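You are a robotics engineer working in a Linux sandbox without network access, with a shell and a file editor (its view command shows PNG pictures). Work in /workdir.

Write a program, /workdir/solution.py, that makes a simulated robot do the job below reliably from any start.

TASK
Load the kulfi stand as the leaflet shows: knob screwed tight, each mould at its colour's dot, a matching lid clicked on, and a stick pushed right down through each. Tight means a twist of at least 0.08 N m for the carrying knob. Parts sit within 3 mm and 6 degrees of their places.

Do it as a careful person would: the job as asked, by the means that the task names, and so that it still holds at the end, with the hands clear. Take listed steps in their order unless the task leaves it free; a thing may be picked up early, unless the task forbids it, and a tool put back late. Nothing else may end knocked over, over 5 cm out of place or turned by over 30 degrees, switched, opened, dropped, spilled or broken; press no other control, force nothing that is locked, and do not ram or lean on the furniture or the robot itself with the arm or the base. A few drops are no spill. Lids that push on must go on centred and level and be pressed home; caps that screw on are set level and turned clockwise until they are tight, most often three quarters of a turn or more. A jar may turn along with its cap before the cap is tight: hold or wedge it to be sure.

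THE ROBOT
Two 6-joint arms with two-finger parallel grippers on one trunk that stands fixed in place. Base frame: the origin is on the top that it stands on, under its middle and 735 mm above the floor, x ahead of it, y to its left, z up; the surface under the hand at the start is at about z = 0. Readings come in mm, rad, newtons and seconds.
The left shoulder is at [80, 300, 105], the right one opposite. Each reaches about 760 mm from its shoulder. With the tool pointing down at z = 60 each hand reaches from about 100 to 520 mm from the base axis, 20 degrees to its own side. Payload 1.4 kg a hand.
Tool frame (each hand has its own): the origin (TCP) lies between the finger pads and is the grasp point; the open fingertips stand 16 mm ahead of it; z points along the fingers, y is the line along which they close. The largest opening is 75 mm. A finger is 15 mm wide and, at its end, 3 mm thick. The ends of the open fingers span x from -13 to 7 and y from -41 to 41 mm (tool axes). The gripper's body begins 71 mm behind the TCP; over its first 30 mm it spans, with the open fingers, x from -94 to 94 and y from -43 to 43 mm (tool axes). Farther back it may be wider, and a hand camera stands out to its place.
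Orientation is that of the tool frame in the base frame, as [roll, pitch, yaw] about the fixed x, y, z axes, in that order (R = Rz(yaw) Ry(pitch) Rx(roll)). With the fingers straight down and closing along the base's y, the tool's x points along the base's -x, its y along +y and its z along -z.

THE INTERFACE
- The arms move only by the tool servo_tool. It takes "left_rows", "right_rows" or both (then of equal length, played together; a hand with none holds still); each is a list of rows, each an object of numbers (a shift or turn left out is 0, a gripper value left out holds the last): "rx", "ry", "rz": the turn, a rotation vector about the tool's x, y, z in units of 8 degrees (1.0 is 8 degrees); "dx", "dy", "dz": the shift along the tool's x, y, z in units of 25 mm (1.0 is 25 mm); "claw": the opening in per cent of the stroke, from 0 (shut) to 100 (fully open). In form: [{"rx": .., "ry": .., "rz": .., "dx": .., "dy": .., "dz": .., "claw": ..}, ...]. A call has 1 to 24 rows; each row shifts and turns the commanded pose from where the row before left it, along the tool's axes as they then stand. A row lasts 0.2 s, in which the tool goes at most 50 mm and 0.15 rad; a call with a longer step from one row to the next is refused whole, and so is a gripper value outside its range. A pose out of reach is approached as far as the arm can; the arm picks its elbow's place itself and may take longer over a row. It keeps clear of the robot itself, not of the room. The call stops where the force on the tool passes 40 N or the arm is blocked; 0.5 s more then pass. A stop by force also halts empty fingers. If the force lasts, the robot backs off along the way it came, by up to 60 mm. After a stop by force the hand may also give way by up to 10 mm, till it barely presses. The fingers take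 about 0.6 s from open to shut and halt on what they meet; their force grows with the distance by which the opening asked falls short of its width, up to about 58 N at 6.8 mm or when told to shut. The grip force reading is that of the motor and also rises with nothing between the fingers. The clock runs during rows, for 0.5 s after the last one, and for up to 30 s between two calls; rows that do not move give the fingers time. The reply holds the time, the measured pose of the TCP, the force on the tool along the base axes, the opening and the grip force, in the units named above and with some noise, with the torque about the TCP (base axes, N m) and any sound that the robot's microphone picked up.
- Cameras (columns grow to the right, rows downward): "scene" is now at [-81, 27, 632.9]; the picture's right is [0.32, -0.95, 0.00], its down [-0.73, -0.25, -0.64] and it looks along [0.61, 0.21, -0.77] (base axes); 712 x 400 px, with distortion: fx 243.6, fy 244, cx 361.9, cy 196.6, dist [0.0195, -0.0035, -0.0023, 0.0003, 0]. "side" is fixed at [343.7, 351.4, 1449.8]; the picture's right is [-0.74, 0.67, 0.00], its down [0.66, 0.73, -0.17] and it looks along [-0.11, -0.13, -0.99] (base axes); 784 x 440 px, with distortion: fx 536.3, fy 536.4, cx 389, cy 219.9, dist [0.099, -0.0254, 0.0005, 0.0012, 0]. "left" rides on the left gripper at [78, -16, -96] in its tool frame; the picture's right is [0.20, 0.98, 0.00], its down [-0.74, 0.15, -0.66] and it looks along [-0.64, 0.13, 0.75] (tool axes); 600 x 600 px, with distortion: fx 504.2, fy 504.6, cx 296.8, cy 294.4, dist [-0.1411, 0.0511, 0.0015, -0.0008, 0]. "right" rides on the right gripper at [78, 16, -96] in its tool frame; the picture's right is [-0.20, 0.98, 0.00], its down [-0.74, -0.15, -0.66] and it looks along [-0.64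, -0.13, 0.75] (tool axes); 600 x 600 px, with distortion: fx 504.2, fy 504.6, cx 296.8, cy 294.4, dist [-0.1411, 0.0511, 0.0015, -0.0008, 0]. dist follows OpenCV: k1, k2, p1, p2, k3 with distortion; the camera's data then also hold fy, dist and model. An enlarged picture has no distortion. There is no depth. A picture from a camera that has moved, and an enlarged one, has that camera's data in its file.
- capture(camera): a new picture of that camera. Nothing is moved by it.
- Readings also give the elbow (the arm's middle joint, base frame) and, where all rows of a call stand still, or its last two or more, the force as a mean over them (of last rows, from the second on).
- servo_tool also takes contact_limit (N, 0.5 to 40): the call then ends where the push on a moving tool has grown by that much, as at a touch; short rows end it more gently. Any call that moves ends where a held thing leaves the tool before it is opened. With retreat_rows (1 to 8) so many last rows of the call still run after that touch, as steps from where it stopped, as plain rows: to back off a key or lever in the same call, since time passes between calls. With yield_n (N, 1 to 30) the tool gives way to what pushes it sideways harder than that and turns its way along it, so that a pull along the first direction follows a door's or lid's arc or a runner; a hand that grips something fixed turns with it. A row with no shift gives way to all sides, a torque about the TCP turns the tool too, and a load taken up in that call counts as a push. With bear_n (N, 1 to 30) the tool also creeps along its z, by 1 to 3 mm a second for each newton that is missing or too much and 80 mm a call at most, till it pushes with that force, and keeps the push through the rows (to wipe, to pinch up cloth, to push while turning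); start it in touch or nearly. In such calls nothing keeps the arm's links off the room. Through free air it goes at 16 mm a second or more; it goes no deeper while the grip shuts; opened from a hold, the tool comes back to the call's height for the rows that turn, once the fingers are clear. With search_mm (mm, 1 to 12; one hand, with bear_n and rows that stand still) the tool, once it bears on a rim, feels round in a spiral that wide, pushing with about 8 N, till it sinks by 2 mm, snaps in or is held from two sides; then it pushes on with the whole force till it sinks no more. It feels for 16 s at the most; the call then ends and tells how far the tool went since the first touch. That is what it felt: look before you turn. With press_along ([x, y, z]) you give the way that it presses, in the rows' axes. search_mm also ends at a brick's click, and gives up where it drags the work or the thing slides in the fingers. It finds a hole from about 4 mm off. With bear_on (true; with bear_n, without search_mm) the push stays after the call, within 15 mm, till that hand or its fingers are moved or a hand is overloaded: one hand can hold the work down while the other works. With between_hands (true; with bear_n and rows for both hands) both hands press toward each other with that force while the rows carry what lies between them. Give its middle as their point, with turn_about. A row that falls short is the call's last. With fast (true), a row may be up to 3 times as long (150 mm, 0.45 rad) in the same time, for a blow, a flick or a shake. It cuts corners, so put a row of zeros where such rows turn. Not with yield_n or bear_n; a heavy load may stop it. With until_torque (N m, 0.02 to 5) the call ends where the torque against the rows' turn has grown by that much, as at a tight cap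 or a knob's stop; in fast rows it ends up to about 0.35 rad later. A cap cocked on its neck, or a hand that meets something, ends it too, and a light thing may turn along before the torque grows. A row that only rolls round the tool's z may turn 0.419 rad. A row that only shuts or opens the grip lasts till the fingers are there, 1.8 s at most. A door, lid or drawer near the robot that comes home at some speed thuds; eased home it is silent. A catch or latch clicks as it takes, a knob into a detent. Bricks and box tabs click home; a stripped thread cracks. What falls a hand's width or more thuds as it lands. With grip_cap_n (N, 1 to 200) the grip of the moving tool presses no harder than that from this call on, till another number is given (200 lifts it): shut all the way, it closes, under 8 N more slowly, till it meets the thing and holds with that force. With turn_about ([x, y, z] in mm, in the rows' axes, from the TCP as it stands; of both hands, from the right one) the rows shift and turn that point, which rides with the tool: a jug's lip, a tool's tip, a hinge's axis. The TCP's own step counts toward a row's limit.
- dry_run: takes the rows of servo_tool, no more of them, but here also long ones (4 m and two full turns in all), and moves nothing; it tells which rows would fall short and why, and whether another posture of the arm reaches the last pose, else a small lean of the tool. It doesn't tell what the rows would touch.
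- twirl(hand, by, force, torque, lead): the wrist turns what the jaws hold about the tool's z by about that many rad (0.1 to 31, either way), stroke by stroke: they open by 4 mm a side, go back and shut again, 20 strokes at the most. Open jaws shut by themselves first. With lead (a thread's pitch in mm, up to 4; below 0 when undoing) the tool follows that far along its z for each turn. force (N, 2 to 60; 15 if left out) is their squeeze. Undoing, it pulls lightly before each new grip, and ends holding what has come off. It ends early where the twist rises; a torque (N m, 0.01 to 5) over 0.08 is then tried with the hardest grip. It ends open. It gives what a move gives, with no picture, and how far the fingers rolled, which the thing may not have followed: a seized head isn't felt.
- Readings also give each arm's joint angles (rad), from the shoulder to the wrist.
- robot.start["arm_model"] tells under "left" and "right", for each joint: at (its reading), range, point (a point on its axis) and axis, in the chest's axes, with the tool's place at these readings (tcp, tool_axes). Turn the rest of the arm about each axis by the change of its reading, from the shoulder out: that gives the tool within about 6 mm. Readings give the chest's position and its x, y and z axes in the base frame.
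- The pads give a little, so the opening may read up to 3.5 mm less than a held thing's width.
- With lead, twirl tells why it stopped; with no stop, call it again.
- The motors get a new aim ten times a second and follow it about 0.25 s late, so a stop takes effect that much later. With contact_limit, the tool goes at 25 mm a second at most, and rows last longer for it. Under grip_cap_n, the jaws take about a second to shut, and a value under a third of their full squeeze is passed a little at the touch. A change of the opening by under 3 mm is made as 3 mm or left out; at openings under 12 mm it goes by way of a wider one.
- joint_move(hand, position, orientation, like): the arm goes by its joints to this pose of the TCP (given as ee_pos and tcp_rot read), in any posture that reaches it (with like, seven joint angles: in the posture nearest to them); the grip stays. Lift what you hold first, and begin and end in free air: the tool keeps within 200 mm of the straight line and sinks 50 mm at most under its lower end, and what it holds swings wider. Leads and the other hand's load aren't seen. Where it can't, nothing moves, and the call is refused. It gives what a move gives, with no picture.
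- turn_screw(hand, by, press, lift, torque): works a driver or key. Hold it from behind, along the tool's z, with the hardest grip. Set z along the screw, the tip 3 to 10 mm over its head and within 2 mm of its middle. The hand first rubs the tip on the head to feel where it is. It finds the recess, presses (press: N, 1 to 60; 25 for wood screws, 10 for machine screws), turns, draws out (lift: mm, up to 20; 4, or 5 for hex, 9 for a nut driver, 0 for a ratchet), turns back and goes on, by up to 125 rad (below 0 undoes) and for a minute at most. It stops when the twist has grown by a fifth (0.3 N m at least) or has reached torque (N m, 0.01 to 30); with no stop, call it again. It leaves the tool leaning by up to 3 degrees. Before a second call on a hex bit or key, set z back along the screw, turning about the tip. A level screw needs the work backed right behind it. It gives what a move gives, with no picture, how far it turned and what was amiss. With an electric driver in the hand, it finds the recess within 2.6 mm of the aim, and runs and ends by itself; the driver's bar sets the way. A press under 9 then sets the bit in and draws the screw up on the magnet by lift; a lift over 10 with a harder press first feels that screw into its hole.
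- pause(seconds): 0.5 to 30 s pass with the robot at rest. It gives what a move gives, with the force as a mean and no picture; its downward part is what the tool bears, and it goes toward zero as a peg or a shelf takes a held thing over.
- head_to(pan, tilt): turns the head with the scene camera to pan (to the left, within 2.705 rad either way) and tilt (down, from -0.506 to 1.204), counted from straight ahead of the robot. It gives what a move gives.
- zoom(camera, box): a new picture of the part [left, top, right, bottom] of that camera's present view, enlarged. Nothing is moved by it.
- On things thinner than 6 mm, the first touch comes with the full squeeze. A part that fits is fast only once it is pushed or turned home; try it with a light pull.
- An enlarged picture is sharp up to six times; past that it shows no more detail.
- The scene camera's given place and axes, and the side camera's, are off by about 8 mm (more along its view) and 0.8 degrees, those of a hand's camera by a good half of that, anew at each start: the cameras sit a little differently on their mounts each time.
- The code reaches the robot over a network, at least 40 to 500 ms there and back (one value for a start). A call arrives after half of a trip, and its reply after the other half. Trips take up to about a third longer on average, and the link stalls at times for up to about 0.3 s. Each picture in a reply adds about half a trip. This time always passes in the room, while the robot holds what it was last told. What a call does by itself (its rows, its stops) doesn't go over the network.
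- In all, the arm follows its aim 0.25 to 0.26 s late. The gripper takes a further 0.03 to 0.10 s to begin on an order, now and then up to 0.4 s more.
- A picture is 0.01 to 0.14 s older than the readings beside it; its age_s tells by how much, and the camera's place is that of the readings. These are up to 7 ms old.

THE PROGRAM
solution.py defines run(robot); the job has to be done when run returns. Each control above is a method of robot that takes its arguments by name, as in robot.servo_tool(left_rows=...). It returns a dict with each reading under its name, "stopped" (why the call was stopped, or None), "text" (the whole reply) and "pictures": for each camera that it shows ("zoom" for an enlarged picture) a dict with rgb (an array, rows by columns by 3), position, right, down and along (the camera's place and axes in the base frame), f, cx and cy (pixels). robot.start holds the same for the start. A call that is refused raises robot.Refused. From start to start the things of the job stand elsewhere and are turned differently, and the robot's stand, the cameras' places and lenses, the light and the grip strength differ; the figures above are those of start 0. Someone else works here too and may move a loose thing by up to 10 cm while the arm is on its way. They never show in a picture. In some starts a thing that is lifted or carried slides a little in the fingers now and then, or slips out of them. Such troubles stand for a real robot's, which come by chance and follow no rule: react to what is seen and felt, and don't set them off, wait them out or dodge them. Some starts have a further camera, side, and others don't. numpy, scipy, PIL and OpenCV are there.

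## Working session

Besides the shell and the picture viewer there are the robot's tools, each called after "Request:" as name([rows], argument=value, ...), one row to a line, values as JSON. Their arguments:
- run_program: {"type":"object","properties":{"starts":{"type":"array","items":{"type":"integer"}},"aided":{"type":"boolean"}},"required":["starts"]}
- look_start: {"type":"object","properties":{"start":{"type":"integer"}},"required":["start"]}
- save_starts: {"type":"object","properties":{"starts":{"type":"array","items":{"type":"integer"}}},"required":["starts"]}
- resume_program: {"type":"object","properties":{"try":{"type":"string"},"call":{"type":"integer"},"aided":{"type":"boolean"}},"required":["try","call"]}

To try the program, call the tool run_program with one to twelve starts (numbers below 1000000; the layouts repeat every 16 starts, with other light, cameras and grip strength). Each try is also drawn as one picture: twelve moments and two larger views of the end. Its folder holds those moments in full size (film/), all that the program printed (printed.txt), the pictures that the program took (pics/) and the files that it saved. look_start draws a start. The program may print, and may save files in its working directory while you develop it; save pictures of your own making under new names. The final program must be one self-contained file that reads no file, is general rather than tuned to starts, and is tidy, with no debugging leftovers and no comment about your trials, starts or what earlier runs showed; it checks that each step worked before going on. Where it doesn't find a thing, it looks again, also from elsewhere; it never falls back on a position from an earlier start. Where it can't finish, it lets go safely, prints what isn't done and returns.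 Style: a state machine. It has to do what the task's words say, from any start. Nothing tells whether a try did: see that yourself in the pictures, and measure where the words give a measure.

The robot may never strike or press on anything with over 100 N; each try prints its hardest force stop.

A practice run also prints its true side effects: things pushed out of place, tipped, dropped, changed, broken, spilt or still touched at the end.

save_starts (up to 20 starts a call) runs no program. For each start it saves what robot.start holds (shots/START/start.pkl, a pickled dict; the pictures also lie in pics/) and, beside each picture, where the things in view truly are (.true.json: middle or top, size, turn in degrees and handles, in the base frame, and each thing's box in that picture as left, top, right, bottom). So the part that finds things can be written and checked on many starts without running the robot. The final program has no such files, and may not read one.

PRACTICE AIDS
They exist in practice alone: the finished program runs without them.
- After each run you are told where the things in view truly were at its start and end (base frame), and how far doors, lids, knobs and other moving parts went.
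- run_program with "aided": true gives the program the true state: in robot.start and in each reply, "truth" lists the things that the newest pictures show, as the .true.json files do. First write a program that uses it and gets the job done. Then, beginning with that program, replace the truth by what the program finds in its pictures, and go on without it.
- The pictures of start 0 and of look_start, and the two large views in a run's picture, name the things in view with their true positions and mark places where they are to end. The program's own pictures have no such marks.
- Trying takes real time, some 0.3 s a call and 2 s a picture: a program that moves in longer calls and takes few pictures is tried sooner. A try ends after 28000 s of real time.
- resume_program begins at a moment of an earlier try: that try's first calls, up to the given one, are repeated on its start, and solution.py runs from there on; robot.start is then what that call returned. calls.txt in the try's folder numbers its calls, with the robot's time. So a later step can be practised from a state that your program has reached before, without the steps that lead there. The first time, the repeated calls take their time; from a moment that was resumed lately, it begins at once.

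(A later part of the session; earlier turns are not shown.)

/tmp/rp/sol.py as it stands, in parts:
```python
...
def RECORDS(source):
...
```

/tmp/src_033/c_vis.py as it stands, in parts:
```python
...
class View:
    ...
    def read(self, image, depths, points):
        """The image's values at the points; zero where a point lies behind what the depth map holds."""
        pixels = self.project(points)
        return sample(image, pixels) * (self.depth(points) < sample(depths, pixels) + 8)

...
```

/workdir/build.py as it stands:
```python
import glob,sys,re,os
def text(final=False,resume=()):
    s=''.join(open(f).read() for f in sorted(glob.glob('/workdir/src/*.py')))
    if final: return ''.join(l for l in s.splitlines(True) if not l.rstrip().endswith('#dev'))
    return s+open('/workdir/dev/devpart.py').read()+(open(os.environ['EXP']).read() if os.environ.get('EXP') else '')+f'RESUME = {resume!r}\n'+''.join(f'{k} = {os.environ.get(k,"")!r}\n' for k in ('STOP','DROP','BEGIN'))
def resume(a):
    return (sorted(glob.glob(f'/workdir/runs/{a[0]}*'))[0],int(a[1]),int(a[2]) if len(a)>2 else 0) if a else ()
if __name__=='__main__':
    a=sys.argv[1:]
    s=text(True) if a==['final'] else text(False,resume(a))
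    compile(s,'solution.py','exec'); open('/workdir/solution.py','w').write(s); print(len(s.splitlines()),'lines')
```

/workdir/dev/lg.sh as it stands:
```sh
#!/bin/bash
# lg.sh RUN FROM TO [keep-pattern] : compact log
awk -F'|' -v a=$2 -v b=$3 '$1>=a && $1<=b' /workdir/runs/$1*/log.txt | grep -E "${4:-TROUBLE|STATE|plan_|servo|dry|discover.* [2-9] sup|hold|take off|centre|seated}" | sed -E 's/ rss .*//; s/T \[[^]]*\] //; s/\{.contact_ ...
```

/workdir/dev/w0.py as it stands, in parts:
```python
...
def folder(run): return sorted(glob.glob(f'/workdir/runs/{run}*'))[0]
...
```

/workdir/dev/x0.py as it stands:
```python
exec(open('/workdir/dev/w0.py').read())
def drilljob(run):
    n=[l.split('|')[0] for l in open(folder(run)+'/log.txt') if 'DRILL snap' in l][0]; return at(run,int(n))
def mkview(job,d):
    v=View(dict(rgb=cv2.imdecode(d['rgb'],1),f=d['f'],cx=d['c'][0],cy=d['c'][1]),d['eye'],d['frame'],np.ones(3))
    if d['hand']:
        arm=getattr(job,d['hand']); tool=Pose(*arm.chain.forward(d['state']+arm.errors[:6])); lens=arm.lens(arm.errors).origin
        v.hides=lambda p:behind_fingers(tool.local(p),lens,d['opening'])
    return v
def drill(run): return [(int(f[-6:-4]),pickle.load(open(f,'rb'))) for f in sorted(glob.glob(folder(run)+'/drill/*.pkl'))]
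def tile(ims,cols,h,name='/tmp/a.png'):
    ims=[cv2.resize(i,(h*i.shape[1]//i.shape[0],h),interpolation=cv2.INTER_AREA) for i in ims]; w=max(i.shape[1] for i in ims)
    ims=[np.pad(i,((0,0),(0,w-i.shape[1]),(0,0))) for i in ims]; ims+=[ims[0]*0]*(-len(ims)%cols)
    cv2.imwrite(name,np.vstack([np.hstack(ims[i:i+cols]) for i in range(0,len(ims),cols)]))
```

View /tmp/a.png

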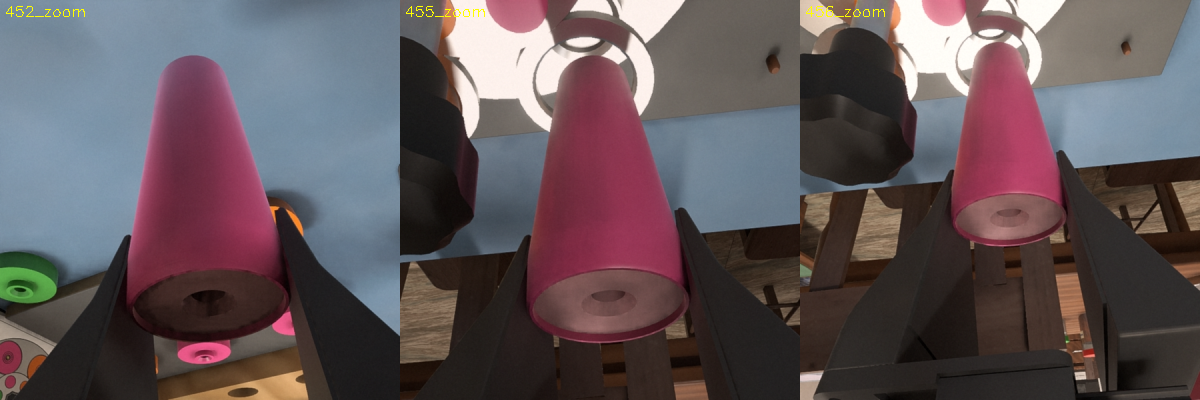

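Request:
run_program(starts=[128,129,137,138,136,133,131,134,145], aided=true)

```text
start 128: the program ran to its end; ended at 1681 s after 1097 calls; force stops 0; side effects: none; picture: runs/035_start128/film.png
truly, at the start (base frame, mm): pista kulfi mould middle [288.0, 505.0, 57.0], turned -90.0 degrees; bamboo stick middle [208.0, -285.0, 70.0], turned -90.0 degrees; mango kulfi mould middle [128.0, 431.0, 17.0], turned -101.0 degrees; bamboo stick middle [278.0, -285.0, 70.0], turned -90.0 degrees; rose kulfi mould middle [363.0, 505.0, 57.0], turned -90.0 degrees; bamboo stick middle [348.0, -285.0, 70.0], turned -90.0 degrees; pista kulfi mould middle [363.0, 425.0, 57.0], turned -90.0 degrees; bamboo stick middle [228.0, -335.0, 70.0], turned -90.0 degrees; mango kulfi mould middle [213.0, 505.0, 57.0], turned -90.0 degrees; bamboo stick middle [298.0, -335.0, 70.0], turned -90.0 degrees; rose kulfi mould middle [288.0, 425.0, 57.0], turned -90.0 degrees; bamboo stick middle [368.0, -335.0, 70.0], turned -90.0 degrees; carrying knob middle [373.0, -20.0, 29.0], turned -90.0 degrees; mould lid middle [288.0, 250.0, 21.0], turned -90.0 degrees; mould lid middle [367.0, 335.0, 21.0], turned -90.0 degrees; mould lid middle [191.0, 323.0, 21.0], turned 2.0 degrees
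truly, at the end (base frame, mm): pista kulfi mould middle [281.0, -205.0, 63.0], turned 167.0 degrees; bamboo stick middle [339.0, -107.0, 101.0], turned -38.0 degrees; mango kulfi mould middle [338.0, -173.0, 63.0], turned -149.0 degrees; bamboo stick middle [337.0, -173.0, 101.0], turned -44.0 degrees; rose kulfi mould middle [224.0, -171.0, 63.0], turned 141.0 degrees; bamboo stick middle [280.0, -206.0, 101.0], turned -28.0 degrees; pista kulfi mould middle [283.0, -73.0, 63.0], turned 173.0 degrees; bamboo stick middle [283.0, -73.0, 101.0], turned -8.0 degrees; mango kulfi mould middle [226.0, -104.0, 63.0], turned 69.0 degrees; bamboo stick middle [226.0, -105.0, 101.0], turned -25.0 degrees; rose kulfi mould middle [340.0, -107.0, 63.0], turned 105.0 degrees; bamboo stick middle [223.0, -171.0, 101.0], turned -42.0 degrees; carrying knob middle [282.0, -139.0, 147.0], turned -37.0 degrees; mould lid middle [281.0, -205.0, 107.0], turned -144.0 degrees; mould lid middle [226.0, -104.0, 107.0], turned 113.0 degrees; mould lid middle [340.0, -107.0, 107.0], turned -178.0 degrees
verify: the stick is not home
The kulfi stand is loaded.

start 129: the program ran to its end; ended at 1422 s after 1008 calls; force stops 0; side effects: none; picture: runs/035_start129/film.png
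truly, at the start (base frame, mm): pista kulfi mould middle [288.0, 505.0, 57.0], turned -90.0 degrees; bamboo stick middle [208.0, -285.0, 70.0], turned -90.0 degrees; mango kulfi mould middle [213.0, 425.0, 57.0], turned -90.0 degrees; bamboo stick middle [278.0, -285.0, 70.0], turned -90.0 degrees; rose kulfi mould middle [363.0, 505.0, 57.0], turned -90.0 degrees; bamboo stick middle [348.0, -285.0, 70.0], turned -90.0 degrees; pista kulfi mould middle [363.0, 425.0, 57.0], turned -90.0 degrees; bamboo stick middle [228.0, -335.0, 70.0], turned -90.0 degrees; mango kulfi mould middle [123.0, 486.0, 16.0], turned -80.0 degrees; bamboo stick middle [298.0, -335.0, 70.0], turned -90.0 degrees; rose kulfi mould middle [288.0, 425.0, 57.0], turned -90.0 degrees; bamboo stick middle [368.0, -335.0, 70.0], turned -90.0 degrees; carrying knob middle [373.0, -20.0, 29.0], turned -90.0 degrees; mould lid middle [296.0, 200.0, 20.0], turned 51.0 degrees; mould lid middle [367.0, 335.0, 21.0], turned -90.0 degrees; mould lid middle [194.0, 335.0, 21.0], turned 22.0 degrees
truly, at the end (base frame, mm): pista kulfi mould middle [279.0, -205.0, 63.0], turned 167.0 degrees; bamboo stick middle [338.0, -108.0, 101.0], turned -38.0 degrees; mango kulfi mould middle [224.0, -105.0, 63.0], turned 66.0 degrees; bamboo stick middle [337.0, -173.0, 101.0], turned 10.0 degrees; rose kulfi mould middle [223.0, -171.0, 63.0], turned 129.0 degrees; bamboo stick middle [279.0, -205.0, 101.0], turned -30.0 degrees; pista kulfi mould middle [282.0, -74.0, 63.0], turned 176.0 degrees; bamboo stick middle [282.0, -75.0, 101.0], turned 2.0 degrees; mango kulfi mould middle [337.0, -173.0, 63.0], turned 171.0 degrees; bamboo stick middle [224.0, -106.0, 101.0], turned -29.0 degrees; rose kulfi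 mould middle [339.0, -107.0, 63.0], turned 105.0 degrees; bamboo stick middle [223.0, -172.0, 101.0], turned -35.0 degrees; carrying knob middle [281.0, -139.0, 147.0], turned -99.0 degrees; mould lid middle [282.0, -74.0, 107.0], turned 125.0 degrees; mould lid middle [224.0, -105.0, 107.0], turned 111.0 degrees; mould lid middle [339.0, -107.0, 107.0], turned -164.0 degrees
The kulfi stand is loaded.

start 137: the program ran to its end; ended at 1552 s after 1050 calls; force stops 0; side effects: none; picture: runs/035_start137/film.png
truly, at the start (base frame, mm): pista kulfi mould middle [288.0, 455.0, 57.0], turned -90.0 degrees; bamboo stick middle [208.0, -335.0, 70.0], turned -90.0 degrees; mango kulfi mould middle [213.0, 375.0, 57.0], turned -90.0 degrees; bamboo stick middle [278.0, -335.0, 70.0], turned -90.0 degrees; rose kulfi mould middle [363.0, 455.0, 57.0], turned -90.0 degrees; bamboo stick middle [348.0, -335.0, 70.0], turned -90.0 degrees; pista kulfi mould middle [363.0, 375.0, 57.0], turned -90.0 degrees; bamboo stick middle [228.0, -385.0, 70.0], turned -90.0 degrees; mango kulfi mould middle [127.0, 433.0, 16.0], turned 115.0 degrees; bamboo stick middle [298.0, -385.0, 70.0], turned -90.0 degrees; rose kulfi mould middle [288.0, 375.0, 57.0], turned -90.0 degrees; bamboo stick middle [368.0, -385.0, 70.0], turned -90.0 degrees; carrying knob middle [373.0, -70.0, 29.0], turned -90.0 degrees; mould lid middle [288.0, 200.0, 21.0], turned -90.0 degrees; mould lid middle [363.0, 307.0, 21.0], turned 80.0 degrees; mould lid middle [209.0, 285.0, 21.0], turned -90.0 degrees
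truly, at the end (base frame, mm): pista kulfi mould middle [281.0, -255.0, 63.0], turned 151.0 degrees; bamboo stick middle [339.0, -157.0, 101.0], turned -33.0 degrees; mango kulfi mould middle [225.0, -156.0, 63.0], turned 59.0 degrees; bamboo stick middle [283.0, -123.0, 101.0], turned 7.0 degrees; rose kulfi mould middle [225.0, -221.0, 63.0], turned 122.0 degrees; bamboo stick middle [224.0, -156.0, 101.0], turned -44.0 degrees; pista kulfi mould middle [283.0, -123.0, 63.0], turned 180.0 degrees; bamboo stick middle [339.0, -222.0, 101.0], turned -47.0 degrees; mango kulfi mould middle [339.0, -222.0, 63.0], turned -15.0 degrees; bamboo stick middle [280.0, -255.0, 101.0], turned -68.0 degrees; rose kulfi mould middle [339.0, -156.0, 63.0], turned 135.0 degrees; bamboo stick middle [224.0, -221.0, 101.0], turned -49.0 degrees; carrying knob middle [282.0, -189.0, 147.0], turned -106.0 degrees; mould lid middle [283.0, -123.0, 107.0], turned -150.0 degrees; mould lid middle [225.0, -156.0, 107.0], turned -153.0 degrees; mould lid middle [339.0, -156.0, 107.0], turned 97.0 degrees
fetch: the left arm cannot reach
The kulfi stand is loaded.

start 138: the program ran to its end; ended at 1489 s after 1055 calls; force stops 0; side effects: none; picture: runs/035_start138/film.png
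truly, at the start (base frame, mm): pista kulfi mould middle [288.0, 455.0, 57.0], turned -90.0 degrees; bamboo stick middle [208.0, -335.0, 70.0], turned -90.0 degrees; mango kulfi mould middle [213.0, 375.0, 57.0], turned -90.0 degrees; bamboo stick middle [278.0, -335.0, 70.0], turned -90.0 degrees; rose kulfi mould middle [363.0, 455.0, 57.0], turned -90.0 degrees; bamboo stick middle [348.0, -335.0, 70.0], turned -90.0 degrees; pista kulfi mould middle [363.0, 375.0, 57.0], turned -90.0 degrees; bamboo stick middle [228.0, -385.0, 70.0], turned -90.0 degrees; mango kulfi mould middle [127.0, 474.0, 16.0], turned -62.0 degrees; bamboo stick middle [298.0, -385.0, 70.0], turned -90.0 degrees; rose kulfi mould middle [288.0, 375.0, 57.0], turned -90.0 degrees; bamboo stick middle [368.0, -385.0, 70.0], turned -90.0 degrees; carrying knob middle [373.0, -70.0, 29.0], turned -90.0 degrees; mould lid middle [279.0, 184.0, 21.0], turned -70.0 degrees; mould lid middle [367.0, 285.0, 21.0], turned -90.0 degrees; mould lid middle [183.0, 311.0, 21.0], turned 175.0 degrees
truly, at the end (base frame, mm): pista kulfi mould middle [277.0, -254.0, 63.0], turned 163.0 degrees; bamboo stick middle [339.0, -158.0, 101.0], turned -42.0 degrees; mango kulfi mould middle [225.0, -153.0, 63.0], turned 54.0 degrees; bamboo stick middle [283.0, -123.0, 101.0], turned 27.0 degrees; rose kulfi mould middle [222.0, -219.0, 63.0], turned 113.0 degrees; bamboo stick middle [224.0, -153.0, 101.0], turned -58.0 degrees; pista kulfi mould middle [283.0, -123.0, 63.0], turned 172.0 degrees; bamboo stick middle [337.0, -223.0, 101.0], turned -10.0 degrees; mango kulfi mould middle [337.0, -222.0, 63.0], turned -132.0 degrees; bamboo stick middle [276.0, -254.0, 101.0], turned -58.0 degrees;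 rose kulfi mould middle [339.0, -157.0, 63.0], turned 112.0 degrees; bamboo stick middle [221.0, -219.0, 101.0], turned -46.0 degrees; carrying knob middle [281.0, -188.0, 147.0], turned -106.0 degrees; mould lid middle [283.0, -123.0, 107.0], turned -123.0 degrees; mould lid middle [225.0, -153.0, 107.0], turned 111.0 degrees; mould lid middle [222.0, -219.0, 107.0], turned 12.0 degrees
The kulfi stand is loaded.

start 136: the program ran to its end; ended at 1479 s after 1059 calls; force stops 0; side effects: none; picture: runs/035_start136/film.png
truly, at the start (base frame, mm): pista kulfi mould middle [284.0, 495.0, 57.0], turned -90.0 degrees; bamboo stick middle [208.0, -285.0, 70.0], turned -90.0 degrees; mango kulfi mould middle [209.0, 414.0, 57.0], turned -90.0 degrees; bamboo stick middle [278.0, -285.0, 70.0], turned -90.0 degrees; rose kulfi mould middle [359.0, 496.0, 57.0], turned -90.0 degrees; bamboo stick middle [348.0, -285.0, 70.0], turned -90.0 degrees; pista kulfi mould middle [359.0, 416.0, 57.0], turned -90.0 degrees; bamboo stick middle [228.0, -335.0, 70.0], turned -90.0 degrees; mango kulfi mould middle [209.0, 494.0, 57.0], turned -90.0 degrees; bamboo stick middle [298.0, -335.0, 70.0], turned -90.0 degrees; rose kulfi mould middle [284.0, 415.0, 57.0], turned -90.0 degrees; bamboo stick middle [368.0, -335.0, 70.0], turned -90.0 degrees; carrying knob middle [373.0, -20.0, 29.0], turned -90.0 degrees; mould lid middle [293.0, 211.0, 21.0], turned 173.0 degrees; mould lid middle [364.0, 326.0, 21.0], turned -90.0 degrees; mould lid middle [163.0, 338.0, 19.0], turned -71.0 degrees
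truly, at the end (base frame, mm): pista kulfi mould middle [281.0, -206.0, 63.0], turned 175.0 degrees; bamboo stick middle [340.0, -108.0, 101.0], turned -36.0 degrees; mango kulfi mould middle [339.0, -173.0, 63.0], turned 44.0 degrees; bamboo stick middle [338.0, -173.0, 101.0], turned -21.0 degrees; rose kulfi mould middle [225.0, -173.0, 63.0], turned 156.0 degrees; bamboo stick middle [281.0, -206.0, 101.0], turned -28.0 degrees; pista kulfi mould middle [283.0, -75.0, 63.0], turned 173.0 degrees; bamboo stick middle [283.0, -75.0, 101.0], turned -9.0 degrees; mango kulfi mould middle [225.0, -107.0, 63.0], turned 51.0 degrees; bamboo stick middle [225.0, -108.0, 101.0], turned -36.0 degrees; rose kulfi mould middle [340.0, -108.0, 63.0], turned 112.0 degrees; bamboo stick middle [224.0, -172.0, 101.0], turned -41.0 degrees; carrying knob middle [282.0, -140.0, 147.0], turned -15.0 degrees; mould lid middle [283.0, -75.0, 107.0], turned 112.0 degrees; mould lid middle [339.0, -173.0, 107.0], turned 82.0 degrees; mould lid middle [225.0, -173.0, 107.0], turned -72.0 degrees
fetch: the left arm has something in its way
The kulfi stand is loaded.

start 133: the program ran to its end; ended at 1529 s after 1073 calls; force stops 0; side effects: none; picture: runs/035_start133/film.png
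truly, at the start (base frame, mm): pista kulfi mould middle [257.0, 451.0, 57.0], turned -88.0 degrees; bamboo stick middle [208.0, -335.0, 70.0], turned -90.0 degrees; mango kulfi mould middle [185.0, 369.0, 57.0], turned -88.0 degrees; bamboo stick middle [278.0, -335.0, 70.0], turned -90.0 degrees; rose kulfi mould middle [332.0, 453.0, 57.0], turned -88.0 degrees; bamboo stick middle [348.0, -335.0, 70.0], turned -90.0 degrees; pista kulfi mould middle [335.0, 373.0, 57.0], turned -88.0 degrees; bamboo stick middle [228.0, -385.0, 70.0], turned -90.0 degrees; mango kulfi mould middle [182.0, 449.0, 57.0], turned -88.0 degrees; bamboo stick middle [298.0, -385.0, 70.0], turned -90.0 degrees; rose kulfi mould middle [260.0, 371.0, 57.0], turned -88.0 degrees; carrying knob middle [373.0, -70.0, 29.0], turned -90.0 degrees; mould lid middle [247.0, 144.0, 19.0], turned -71.0 degrees; mould lid middle [342.0, 283.0, 21.0], turned -88.0 degrees; mould lid middle [184.0, 279.0, 21.0], turned -88.0 degrees; mould lid middle [344.0, 198.0, 21.0], turned -88.0 degrees
truly, at the end (base frame, mm): pista kulfi mould middle [282.0, -255.0, 63.0], turned -176.0 degrees; bamboo stick middle [340.0, -157.0, 101.0], turned -33.0 degrees; mango kulfi mould middle [339.0, -222.0, 63.0], turned 38.0 degrees; bamboo stick middle [282.0, -123.0, 101.0], turned -9.0 degrees; rose kulfi mould middle [225.0, -222.0, 63.0], turned 143.0 degrees; bamboo stick middle [225.0, -156.0, 101.0], turned -40.0 degrees; pista kulfi mould middle [282.0, -123.0, 63.0], turned -170.0 degrees; bamboo stick middle [339.0, -222.0, 101.0], turned -59.0 degrees; mango kulfi mould middle [226.0, -156.0, 63.0], turned 64.0 degrees; bamboo stick middle [281.0, -255.0, 101.0], turned -64.0 degrees; rose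 kulfi mould middle [340.0, -156.0, 63.0], turned 120.0 degrees; bamboo stick middle [224.0, -223.0, 101.0], turned -49.0 degrees; carrying knob middle [283.0, -189.0, 147.0], turned -106.0 degrees; mould lid middle [282.0, -123.0, 107.0], turned -68.0 degrees; mould lid middle [226.0, -156.0, 107.0], turned 123.0 degrees; mould lid middle [340.0, -156.0, 107.0], turned 112.0 degrees
The kulfi stand is loaded.

start 131: the program ran to its end; ended at 1500 s after 1109 calls; force stops 0; side effects: none; picture: runs/035_start131/film.png
truly, at the start (base frame, mm): pista kulfi mould middle [288.0, 455.0, 57.0], turned -90.0 degrees; bamboo stick middle [208.0, -335.0, 70.0], turned -90.0 degrees; mango kulfi mould middle [213.0, 375.0, 57.0], turned -90.0 degrees; bamboo stick middle [278.0, -335.0, 70.0], turned -90.0 degrees; rose kulfi mould middle [363.0, 455.0, 57.0], turned -90.0 degrees; bamboo stick middle [348.0, -335.0, 70.0], turned -90.0 degrees; pista kulfi mould middle [363.0, 375.0, 57.0], turned -90.0 degrees; bamboo stick middle [228.0, -385.0, 70.0], turned -90.0 degrees; mango kulfi mould middle [213.0, 455.0, 57.0], turned -90.0 degrees; bamboo stick middle [298.0, -385.0, 70.0], turned -90.0 degrees; rose kulfi mould middle [288.0, 375.0, 57.0], turned -90.0 degrees; bamboo stick middle [368.0, -385.0, 70.0], turned -90.0 degrees; carrying knob middle [373.0, -70.0, 29.0], turned -90.0 degrees; mould lid middle [297.0, 146.0, 18.0], turned 88.0 degrees; mould lid middle [367.0, 285.0, 21.0], turned -90.0 degrees; mould lid middle [186.0, 299.0, 21.0], turned 162.0 degrees
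truly, at the end (base frame, mm): pista kulfi mould middle [278.0, -254.0, 63.0], turned 171.0 degrees; bamboo stick middle [341.0, -156.0, 101.0], turned -37.0 degrees; mango kulfi mould middle [337.0, -222.0, 63.0], turned 34.0 degrees; bamboo stick middle [285.0, -122.0, 101.0], turned -2.0 degrees; rose kulfi mould middle [223.0, -217.0, 63.0], turned 116.0 degrees; bamboo stick middle [225.0, -152.0, 101.0], turned -40.0 degrees; pista kulfi mould middle [285.0, -122.0, 63.0], turned -166.0 degrees; bamboo stick middle [336.0, -223.0, 101.0], turned -22.0 degrees; mango kulfi mould middle [226.0, -151.0, 63.0], turned 66.0 degrees; bamboo stick middle [278.0, -254.0, 101.0], turned -63.0 degrees; rose kulfi mould middle [340.0, -156.0, 63.0], turned 112.0 degrees; bamboo stick middle [223.0, -218.0, 101.0], turned -46.0 degrees; carrying knob middle [282.0, -187.0, 147.0], turned -122.0 degrees; mould lid middle [285.0, -122.0, 107.0], turned 96.0 degrees; mould lid middle [226.0, -151.0, 107.0], turned 112.0 degrees; mould lid middle [223.0, -217.0, 107.0], turned -1.0 degrees
The kulfi stand is loaded.

start 134: the program ran to its end; ended at 1508 s after 1051 calls; force stops 0; side effects: none; picture: runs/035_start134/film.png
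truly, at the start (base frame, mm): pista kulfi mould middle [238.0, 505.0, 57.0], turned -90.0 degrees; bamboo stick middle [158.0, -285.0, 70.0], turned -90.0 degrees; mango kulfi mould middle [163.0, 425.0, 57.0], turned -90.0 degrees; bamboo stick middle [228.0, -285.0, 70.0], turned -90.0 degrees; rose kulfi mould middle [313.0, 505.0, 57.0], turned -90.0 degrees; bamboo stick middle [298.0, -285.0, 70.0], turned -90.0 degrees; pista kulfi mould middle [313.0, 425.0, 57.0], turned -90.0 degrees; bamboo stick middle [178.0, -335.0, 70.0], turned -90.0 degrees; mango kulfi mould middle [163.0, 505.0, 57.0], turned -90.0 degrees; bamboo stick middle [248.0, -335.0, 70.0], turned -90.0 degrees; rose kulfi mould middle [238.0, 425.0, 57.0], turned -90.0 degrees; bamboo stick middle [318.0, -335.0, 70.0], turned -90.0 degrees; carrying knob middle [323.0, -20.0, 29.0], turned -90.0 degrees; mould lid middle [272.0, 241.0, 21.0], turned -179.0 degrees; mould lid middle [317.0, 335.0, 21.0], turned -90.0 degrees; mould lid middle [159.0, 335.0, 21.0], turned -90.0 degrees
truly, at the end (base frame, mm): pista kulfi mould middle [228.0, -205.0, 63.0], turned 160.0 degrees; bamboo stick middle [227.0, -206.0, 101.0], turned -46.0 degrees; mango kulfi mould middle [287.0, -176.0, 63.0], turned -129.0 degrees; bamboo stick middle [293.0, -111.0, 101.0], turned -38.0 degrees; rose kulfi mould middle [174.0, -168.0, 63.0], turned 147.0 degrees; bamboo stick middle [287.0, -176.0, 101.0], turned 11.0 degrees; pista kulfi mould middle [236.0, -74.0, 63.0], turned 168.0 degrees; bamboo stick middle [173.0, -169.0, 101.0], turned 10.0 degrees; mango kulfi mould middle [178.0, -103.0, 63.0], turned -146.0 degrees; bamboo stick middle [236.0, -74.0, 101.0], turned -6.0 degrees; rose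 kulfi mould middle [293.0, -110.0, 63.0], turned 95.0 degrees; bamboo stick middle [179.0, -104.0, 101.0], turned -24.0 degrees; carrying knob middle [233.0, -139.0, 147.0], turned -94.0 degrees; mould lid middle [228.0, -205.0, 107.0], turned 124.0 degrees; mould lid middle [178.0, -103.0, 107.0], turned -113.0 degrees; mould lid middle [174.0, -168.0, 107.0], turned 116.0 degrees
The kulfi stand is loaded.

start 145: the program ran to its end; ended at 1524 s after 1059 calls; force stops 0; side effects: none; picture: runs/035_start145/film.png
truly, at the start (base frame, mm): pista kulfi mould middle [288.0, 505.0, 57.0], turned -90.0 degrees; bamboo stick middle [208.0, -285.0, 70.0], turned -90.0 degrees; mango kulfi mould middle [213.0, 425.0, 57.0], turned -90.0 degrees; bamboo stick middle [278.0, -285.0, 70.0], turned -90.0 degrees; rose kulfi mould middle [363.0, 505.0, 57.0], turned -90.0 degrees; bamboo stick middle [348.0, -285.0, 70.0], turned -90.0 degrees; pista kulfi mould middle [363.0, 425.0, 57.0], turned -90.0 degrees; bamboo stick middle [228.0, -335.0, 70.0], turned -90.0 degrees; mango kulfi mould middle [123.0, 486.0, 16.0], turned -80.0 degrees; bamboo stick middle [298.0, -335.0, 70.0], turned -90.0 degrees; rose kulfi mould middle [288.0, 425.0, 57.0], turned -90.0 degrees; bamboo stick middle [368.0, -335.0, 70.0], turned -90.0 degrees; carrying knob middle [373.0, -20.0, 29.0], turned -90.0 degrees; mould lid middle [296.0, 200.0, 20.0], turned 51.0 degrees; mould lid middle [367.0, 335.0, 21.0], turned -90.0 degrees; mould lid middle [194.0, 335.0, 21.0], turned 22.0 degrees
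truly, at the end (base frame, mm): pista kulfi mould middle [280.0, -206.0, 63.0], turned 171.0 degrees; bamboo stick middle [341.0, -109.0, 101.0], turned -43.0 degrees; mango kulfi mould middle [227.0, -104.0, 63.0], turned 80.0 degrees; bamboo stick middle [339.0, -175.0, 101.0], turned 9.0 degrees; rose kulfi mould middle [224.0, -171.0, 63.0], turned 161.0 degrees; bamboo stick middle [279.0, -206.0, 101.0], turned -26.0 degrees; pista kulfi mould middle [287.0, -73.0, 63.0], turned -175.0 degrees; bamboo stick middle [286.0, -74.0, 101.0], turned 3.0 degrees; mango kulfi mould middle [339.0, -174.0, 63.0], turned -3.0 degrees; bamboo stick middle [227.0, -105.0, 101.0], turned -30.0 degrees; rose kulfi mould middle [342.0, -109.0, 63.0], turned 110.0 degrees; bamboo stick middle [224.0, -171.0, 101.0], turned -35.0 degrees; carrying knob middle [283.0, -139.0, 147.0], turned -107.0 degrees; mould lid middle [287.0, -73.0, 107.0], turned 126.0 degrees; mould lid middle [227.0, -104.0, 107.0], turned 117.0 degrees; mould lid middle [342.0, -109.0, 107.0], turned -153.0 degrees
verify: the stick is not home
The kulfi stand is loaded.
```

```bash
cd /workdir; grep -n "def twist" -A34 src/h_hand.py; dev/lg.sh 035_start129 100 330 "twist|STATE|until_torque" 190 | tail -22
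```

```text
239:    def twist(self, arm, arc, weight):
240-        """Turn the held knob clockwise as far as the wrist goes; returns whether it resisted twice running.
241-
242-        The hand aims weight mm too low, which holds the stand down.
243-        """
244-        stuck = False
245-        if weight:
246-            arm.slide(arm.pose[0] - UP * weight, arm.pose[1])
247-        while (angle := min(arm.reading[5] + 100 * DEG, 170 * DEG)) > 12 * DEG:
248-            tcp, frame = arm.pose
249-            stopped = arm.slide(tcp - UP * (angle / (2 * np.pi) + 0.3), turn(-UP * angle) @ frame,
250-                                arc=arc, until_torque=0.2)
251-            LOG('stroke', angle_between(frame, arm.pose[1]) / DEG, angle / DEG)  #dev
252-            if not stopped:
253-                break
254-            if stuck and angle_between(frame, arm.pose[1]) < 10 * DEG:
255-                return True
256-            stuck, arc = True, 0.05
257-        if weight:
258-            arm.ease_off(-UP)
259-        return False
260-
261-    def wind_back(self, arm):
262-        """Let go of the knob, turn the hand back and take hold again."""
263-        knob, grip, arm.load = arm.load, arm.grip, None
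264-        arm.jaws(grip.width + grip.play)
265-        tcp, frame = arm.pose
266-        arm.slide(tcp, turn(UP * min(85 * DEG - arm.reading[5], 170 * DEG)) @ frame, arc=0.14)
267-        if not self.glance_fitted(arm, knob):
268-            raise Trouble("the knob is not seen on the stud")
269-        arm.settle(knob.pose.at(grip.height), swing(arm.pose[1][:, 2], -self.room.stand.axis) @ arm.pose[1])
270-        self.grasp(arm, knob, grip)
271-
272-    def get_clear(self, arm):
273-        """Raise the hand as far as it will go; it keeps hold of a part that is not in its place yet."""
189|342 servo r 12 {'until_torque': 0.2} [282.3, -132.1, 152.5] F [1.5, 1.0, 2.1] o 28.3 26.8 
196|357 servo r 24 {'until_torque': 0.2} [278.7, -129.3, 150.2] F [-1.7, -1.6, 0.0] o 27.8 26.2 
197|363 servo r 24 {'until_torque': 0.2} [281.6, -130.9, 151.8] F [3.5, 1.7, 3.1] o 27.8 26.5 
198|366 servo r 11 {'until_torque': 0.2} [282.2, -131.9, 152.9] F [4.6, 3.1, 4.4] o 27.6 25.9 
203|378 servo r 24 {'until_torque': 0.2} [279.2, -128.9, 149.7] F [-2.1, -2.6, 0.5] o 28.3 28.9 
204|384 servo r 24 {'until_torque': 0.2} [281.2, -130.6, 150.9] F [-1.9, -2.0, 0.5] o 28.3 29.9 
205|387 servo r 12 {'until_torque': 0.2} [281.4, -131.3, 152.0] F [2.0, 0.2, 0.7] o 28.3 29.0 
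211|403 servo r 24 {'until_torque': 0.2} [278.5, -129.0, 148.8] F [4.9, 2.1, 2.2] o 27.8 27.9 
212|406 servo r 24 {'until_torque': 0.2} [277.9, -130.0, 148.6] F [-1.6, 1.6, 0.3] o 27.6 26.0 stopped in row 6 (right hand): the torque grew by the amount asked; th stopped in row 6 (right 
213|407 servo r 24 {'until_torque': 0.2} [277.9, -130.0, 148.6] F [1.0, 0.0, 1.3] o 27.6 26.7 stopped in row 3 (right hand): the torque grew by the amount asked; th stopped in row 3 (right h
215|410 STATE verify
216|410 STATE choose
216|410 STATE fetch
253|465 STATE insert
266|477 STATE choose
266|477 STATE seat
273|487 STATE verify
274|487 STATE choose
274|487 STATE fetch
307|533 STATE insert
326|547 STATE choose
326|547 STATE seat
```

```bash
cd /workdir && for r in runs/035*; do grep "until_torque" $r/log.txt | tail -4 | sed -E 's/.*T (\[[^]]*\]) o [0-9. ]*(stopped in row [0-9]*)?.*/\1 \2/' | tr '\n' '|'; echo; done; ls runs/035_start129; cat runs/035_start129/printed.txt | head; grep -n "213\b" runs/035_start129/calls.txt | head -3; python3 - <<'E'
exec(open('/workdir/dev/x0.py').read())
old=RECORDS(folder('035_start129'))
for n in (211,212,213): print(old[n][2]['text'][:900]); print()
E
```

```text
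[0.1, -0.02, 0.02] |[-0.05, -0.09, 0.16] |[0.01, -0.16, -0.02] stopped in row 6|[-0.03, 0.07, 0.07] stopped in row 3|
[0.07, -0.01, 0.07] |[0.12, 0.18, 0.17] |[-0.06, -0.11, -0.03] stopped in row 6|[0.0, 0.0, 0.01] stopped in row 3|
[-0.13, 0.37, 0.06] |[0.04, -0.1, 0.09] |[-0.08, -0.03, -0.04] stopped in row 14|[-0.1, -0.17, -0.07] stopped in row 3|
[-0.02, 0.01, 0.05] |[-0.07, 0.05, 0.1] |[0.01, -0.11, -0.03] stopped in row 9|[-0.18, -0.01, 0.03] stopped in row 3|
[-0.19, 0.1, 0.1] |[0.14, -0.11, 0.08] |[-0.4, -0.03, -0.07] stopped in row 22|[-0.14, -0.08, -0.08] stopped in row 3|
[-0.02, 0.09, 0.07] |[-0.24, 0.37, 0.1] |[0.12, -0.14, -0.03] stopped in row 20|[-0.05, -0.06, -0.1] stopped in row 3|
[-0.21, 0.07, 0.04] |[0.06, 0.21, 0.1] |[0.0, 0.17, -0.04] stopped in row 12|[-0.07, -0.03, -0.04] stopped in row 3|
[-0.06, 0.08, 0.03] |[0.34, 0.3, 0.16] |[0.0, -0.09, -0.01] stopped in row 10|[-0.04, 0.01, -0.04] stopped in row 3|
[-0.29, 0.29, 0.07] |[-0.11, 0.14, 0.11] |[-0.12, 0.06, -0.1] stopped in row 11|[0.04, -0.03, 0.03] stopped in row 3|
calls.txt
film
film.png
log.txt
pics
printed.txt
rec.pkl
sight.pkl
snaps
solution.py
The kulfi stand is loaded.
131:131 213.4 s servo_tool
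132:132 213.6 s zoom
213:213 407.2 s servo_tool
time: 403.4
left_ee_pos: [219.2, 410.7, 202.0]
left_tcp_rot: [-3.133, 0.29, -2.533]
left_ft_force: [0.5, -0.7, 0.0]
left_wrist_torque: [-0.02, 0.01, -0.01]
left_opening: 74.9
left_grasp_force: 0.1
left_joint angles: [-0.616, -0.337, 0.0, 1.78, 1.41, 1.56, -0.005]
left_elbow: [4.9, 261.0, 354.0]
right_ee_pos: [278.5, -129.0, 148.8]
right_tcp_rot: [-3.136, 0.068, -2.307]
right_ft_force: [4.9, 2.1, 2.2]
right_wrist_torque: [0.12, 0.18, 0.17]
right_opening: 27.8
right_grasp_force: 27.9
right_joint angles: [0.684, 0.126, 0.0, 1.587, 1.36, 1.566, -0.15]
right_elbow: [100.8, -265.9, 366.9]
right joints allow a turn about the tool's z of: [2.269, -1.92]
chest position: [-0.1, 0.0, 104.8]
chest axes: [[1.0, 0.0, 0.0], [0.0, 1.0, 0.0], [0.0, 0.0, 1.0]]
head pan, tilt: [0.002, 1.0]

time: 406.1
left_ee_pos: [219.3, 410.5, 202.0]
left_tcp_rot: [-3.133, 0.29, -2.533]
left_ft_force: [0.1, 0.5, 0.3]
left_wrist_torque: [0.0, -0.01, -0.03]
left_opening: 74.9
left_grasp_force: 0.0
left_joint angles: [-0.614, -0.337, 0.0, 1.78, 1.41, 1.56, -0.005]
left_elbow: [4.9, 261.0, 354.0]
right_ee_pos: [277.9, -130.0, 148.6]
right_tcp_rot: [3.135, 0.061, -2.529]
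right_ft_force: [-1.6, 1.6, 0.3]
right_wrist_torque: [-0.06, -0.11, -0.03]
right_opening: 27.6
right_grasp_force: 26.0
right_joint angles: [0.653, 0.131, 0.0, 1.583, 1.365, 1.566, 0.04]
right_elbow: [103.0, -266.9, 367.2]
right joints allow a turn about the tool's z of: [2.094, -2.094]
chest position: [-0.1, 0.0, 104.8]
chest axes: [[1.0, 0.0, 0.0], [0.0, 1.0, 0.0], [0.0, 0.0, 1.0]]
head pan, tilt: [0.002, 1.0]
stopped in row 6 (right hand): the torque grew by the amount asked; the commanded pose is now the measured one

time: 407.2
left_ee_pos: [219.3, 410.5, 202.0]
left_tcp_rot: [-3.133, 0.29, -2.533]
left_ft_force: [0.6, 0.8, 0.3]
left_wrist_torque: [-0.01, 0.03, -0.01]
left_opening: 74.9
left_grasp_force: 0.1
left_joint angles: [-0.614, -0.337, 0.0, 1.78, 1.41, 1.56, -0.005]
left_elbow: [4.9, 261.0, 354.0]
right_ee_pos: [277.9, -130.0, 148.6]
right_tcp_rot: [3.133, 0.061, -2.537]
right_ft_force: [1.0, 0.0, 1.3]
right_wrist_torque: [0.0, 0.0, 0.01]
right_opening: 27.6
right_grasp_force: 26.7
right_joint angles: [0.651, 0.131, 0.0, 1.583, 1.365, 1.566, 0.047]
right_elbow: [103.0, -266.9, 367.2]
right joints allow a turn about the tool's z of: [2.094, -2.269]
chest position: [-0.1, 0.0, 104.8]
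chest axes: [[1.0, 0.0, 0.0], [0.0, 1.0, 0.0], [0.0, 0.0, 1.0]]
head pan, tilt: [0.002, 1.0]
stopped in row 3 (right hand): the torque grew by the amount asked; the commanded pose is now the measured one
```

```bash
cd /workdir && cat > dev/k1.py <<'E'
exec(open('/workdir/dev/x0.py').read())
for f in sorted(glob.glob('/workdir/runs/03[45]*')):
    old=RECORDS(f); out=[]
    last=max(n for n in old if old[n][1].get('until_torque'))
    for n in sorted(old):
        t=old[n][2].get('truth')
        if n>last-12 and t:
            things=t if isinstance(t,list) else t.get('things',t)
            k=[x for x in things if 'knob' in str(x.get('name',x))]
            if k: out.append((n,k[0]))
    if not out: print(f,'none', [k for k in old[last][2]]); continue
    if f.endswith('112'): print(out[-1])
    key=[k for k in out[0][1] if 'turn' in k][0]
    vals=[(n,x[key]) for n,x in out if n>last]
    ch=[vals[0]]+[b for a,b in zip(vals,vals[1:]) if abs(a[1]-b[1])>1.5]+[vals[-1]]
    print(f[-12:],last,ch)
E
python3 dev/k1.py
```

```text
(1239, {'name': 'carrying knob', 'centre': [281.0, -139.0, 147.0], 'size': [30.0, 30.0, 34.0], 'yaw': -46.0, 'tilt': 0, 'foot_top_z': [130.0, 164.0]})Traceback (most recent call last):
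  File "/workdir/dev/k1.py", line 13, in <module>
    key=[k for k in out[0][1] if 'turn' in k][0]
        ~~~~~~~~~~~~~~~~~~~~~~~~~~~~~~~~~~~~~^^^
IndexError: list index out of range
```

```bash
cd /workdir && sed -i "s/key=\[k for k in out\[0\]\[1\] if 'turn' in k\]\[0\]/key='yaw'/; s/    if f.endswith('112'): print(out\[-1\])//" dev/k1.py && python3 dev/k1.py | cut -c1-220
```

```text
034_start112 215 [(216, -46.0), (1239, -46.0)]
034_start114 247 [(248, -121.0), (1089, -121.0)]
034_start116 228 [(229, -84.0), (1099, -85.0)]
034_start118 222 [(223, -92.0), (1018, -92.0)]
034_start119 220 [(221, -107.0), (1102, -107.0)]
034_start123 234 [(235, -107.0), (1026, -107.0)]
034_start125 231 [(232, -123.0), (1078, -123.0)]
034_start126 228 [(229, -98.0), (1044, -98.0)]
034_start127 217 [(218, -106.0), (989, -106.0)]
035_start128 229 [(230, -37.0), (1097, -37.0)]
035_start129 213 [(214, -99.0), (1008, -99.0)]
035_start131 239 [(240, -122.0), (1109, -122.0)]
035_start133 261 [(262, -106.0), (1073, -106.0)]
035_start134 242 [(243, -94.0), (1051, -94.0)]
035_start136 220 [(221, -15.0), (1059, -15.0)]
035_start137 223 [(224, -106.0), (1050, -106.0)]
035_start138 223 [(224, -106.0), (1055, -106.0)]
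035_start145 217 [(218, -107.0), (1059, -107.0)]
```

```bash
cd /workdir && python3 build.py final && sed -n 1,32p solution.py && awk '/^# -+ the job/,/def survey/' solution.py | head -130; tail -8 solution.py; grep -n -i "#dev\|LOG(\|SHOW(\|TRUTH\|DEV\[\|open(\|pickle\|truth\|start [0-9]\|trial" solution.py; awk 'length>120' solution.py | wc -l
```

```text
2358 lines
"""Load the kulfi stand: knob, moulds, lids and sticks, in the leaflet's order.

Both arms are first calibrated against the stand with their hand cameras. The left hand
brings moulds and lids to a free spot of the table, and the right hand fits them.
Every part is measured by fitting its outline to a picture: before it is taken, while it
is held, and after it is let go. Lengths are in mm and angles in rad, in the base frame.
"""
from contextlib import suppress
from dataclasses import dataclass, replace
from itertools import product

import cv2
import numpy as np
from scipy.optimize import least_squares
from scipy.spatial.transform import Rotation

UP = np.array([0.0, 0.0, 1.0])
DEG = np.pi / 180
FLAVOURS = ["pink", "green", "orange"]
# Hue and its leeway in degrees, the least saturation and the least brightness.
TINTS = {"pink": (335, 34, 0.09, 0.1), "green": (108, 46, 0.08, 0.1), "orange": (29, 21, 0.22, 0.1),
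         "full pink": (338, 24, 0.38, 0.25), "full green": (106, 28, 0.36, 0.15), "full orange": (25, 14, 0.62, 0.33),
         "wood": (34, 18, 0.22, 0.2), "table": (210, 30, 0.06, 0.1)}
GREY = np.array([1.02, 1.0, 0.96])      # the boards' colour, by which the cameras are balanced

BOARD = 12.0            # top of the two boards
HOLDER = 42.0           # top of the mould rack and of the stick block
DECK = 63.0             # the stand's plate with the dots and rings
POST_TOP = 141.8        # end of the stand's threaded stud
KNOB_SEAT = 130.3       # shoulder that the knob is screwed down on
MOULD_SEAT = 18.0       # foot of a mould in the stand
LID_SEAT = 80.0         # a lid's lower edge over the foot of its mould
# ---------------------------------------------------------------- the job

# For each part: how high over its seat it begins to go in, and how much higher it is first brought.
ENTRIES = {KNOB: (POST_TOP - KNOB_SEAT, 6), MOULD: (DECK - MOULD_SEAT, 8),
           LID: (MOULD.height - LID_SEAT, 34), STICK: (LID_SEAT + LID.height - STICK_SEAT, 10)}


class Job:
    """The state machine. Each state is a method that returns the next state, or None at the end."""

    PATIENCE = 24       # troubles after which the job is given up

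    def __init__(self, robot):
        self.robot, self.room = robot, Room()
        self.left, self.right = self.arms = [Arm(robot, hand, self.room) for hand in ("left", "right")]
        self.left.other, self.right.other = self.right, self.left
        self.eyes = Eyes(robot, self.room, self.arms)
        self.hands = Hands(self.room, self.eyes)
        self.album, self.hints = [], []
        self.part = self.ring = None        # what is being fitted, and where
        self.calibrated, self.checks, self.troubles = False, 0, 0

    def run(self):
        state = self.survey
        while state:
            try:
                state = state()
            except Exception as trouble:
                print(f"{state.__name__}: {trouble}")
                self.troubles += 1
                if self.part:
                    self.part.setbacks += 1
                if self.troubles < self.PATIENCE and state != self.finish:
                    state = self.recover if self.calibrated else self.survey
                else:
                    state = self.finish if self.troubles < self.PATIENCE + 3 else self.report

    # Helpers

    def park(self, arm):
        """Hold the hand high over its own side, out of the other arm's way."""
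        side = np.sign(arm.chain.base[1])
        place = arm.chain.base + heading(side * 35 * DEG) * 210 + UP * 205
        if np.linalg.norm(arm.pose[0] - place) > 20:
            arm.travel(arm.postures(place, tool_frame(side * 35 * DEG, 20 * DEG))[0])

    def free_spot(self):
        """A bare spot of the table that both hands reach."""
        places = grid_around(np.array([220.0, 20, 0]), 130, 10)
        reach = np.max([np.linalg.norm(places - arm.chain.base, axis=1) for arm in self.arms], 0)
        held = [arm.load for arm in self.arms]
        free = np.minimum(self.room.elbow_room(places), self.room.distance(places + 10 * UP, held, 80.0) - 15)
        return places[np.argmax(4 * np.minimum(free, 55) - np.maximum(reach, 340) - 0.2 * np.abs(places[:, 0] - 210))]

    def put_aside(self, arm):
        self.park(arm.other)
        self.hands.set_down(arm, self.free_spot())

    def open_rings(self, shape):
        """The places that still lack a part of this shape, the farthest first."""
        rings = [POST] if shape is KNOB else sorted(
            range(6), key=lambda ring: -gap(self.room.stand.world(STAND.rings[ring]), self.right.chain.base))
        return [ring for ring in rings if not (part := self.room.in_ring(shape, ring)) or not part.done]

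    def suits(self, part, ring):
        """Whether the part is in this place, or is free to go there."""
        inside = self.room.in_ring(part.shape, ring)
        if inside or part.ring is not None or part.lost:
            return inside is part
        return part.shape.colour != "any" or part.colour == STAND.COLOURS[ring]

    def urgency(self, part):
        """A sort key. First comes what is held, has not failed, is half fitted, is easy to reach, is in the way."""
        middle = part.pose.world(part.shape.middle)
        cramped = any(gap(middle, arm.chain.base) < 125 for arm in self.arms)
        in_the_way = gap(middle, self.room.stand.origin) < 105 or lean(part.pose.axis) > 35 * DEG
        held = part in (self.left.load, self.right.load)
        return not held, part.setbacks // 2, part.ring is None, cramped, not in_the_way

    def taker(self, part):
        """An arm that can get at the part, with the other one out of its way."""
        near = gap(part.pose.origin, self.right.chain.base) < 430
        for arm in self.arms[::-1 if near else 1]:
            self.park(arm.other)
            if self.hands.plan_grip(arm, part, part.pose)[1]:
                return arm
        raise Trouble(f"neither hand can get at the {part}")

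    def shortfall(self):
        """How far above its seat the right hand has to stop with a part that it holds awkwardly."""
        arm = self.right
        if arm.load is None or arm.grip.cost < AWKWARD:
            return 0
        return max(GRIPS[arm.load.shape][0].height - arm.grip.height, 0) + 12

    def beneath(self):
        """The parts that the present one goes on or through."""
        below = {LID: [MOULD], STICK: [MOULD, LID]}.get(self.part.shape, [])
        return [self.room.in_ring(shape, self.ring) for shape in below]

    def take_hold(self):
        """Have the present part in the right hand, where it stands in its place."""
        if self.right.load is not self.part:
            self.hands.take(self.right, self.part, lift=False)

    # States

    def survey(self):
        left = {shape.name: count - sum(part.done for part in self.room.all(shape)) for shape, count in COUNTS.items()}
        undone = ", ".join(f"{count} x {name}" for name, count in left.items() if count)
        print(f"Not done: {undone}." if undone else "The kulfi stand is loaded.")
        return None


def run(robot):
    Job(robot).run()
0
```

```bash
cd /workdir && cp solution.py /tmp/final_036.py && md5sum solution.py
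```

```text
cd7624d445c56413a981550921c9bd1b  solution.py
```

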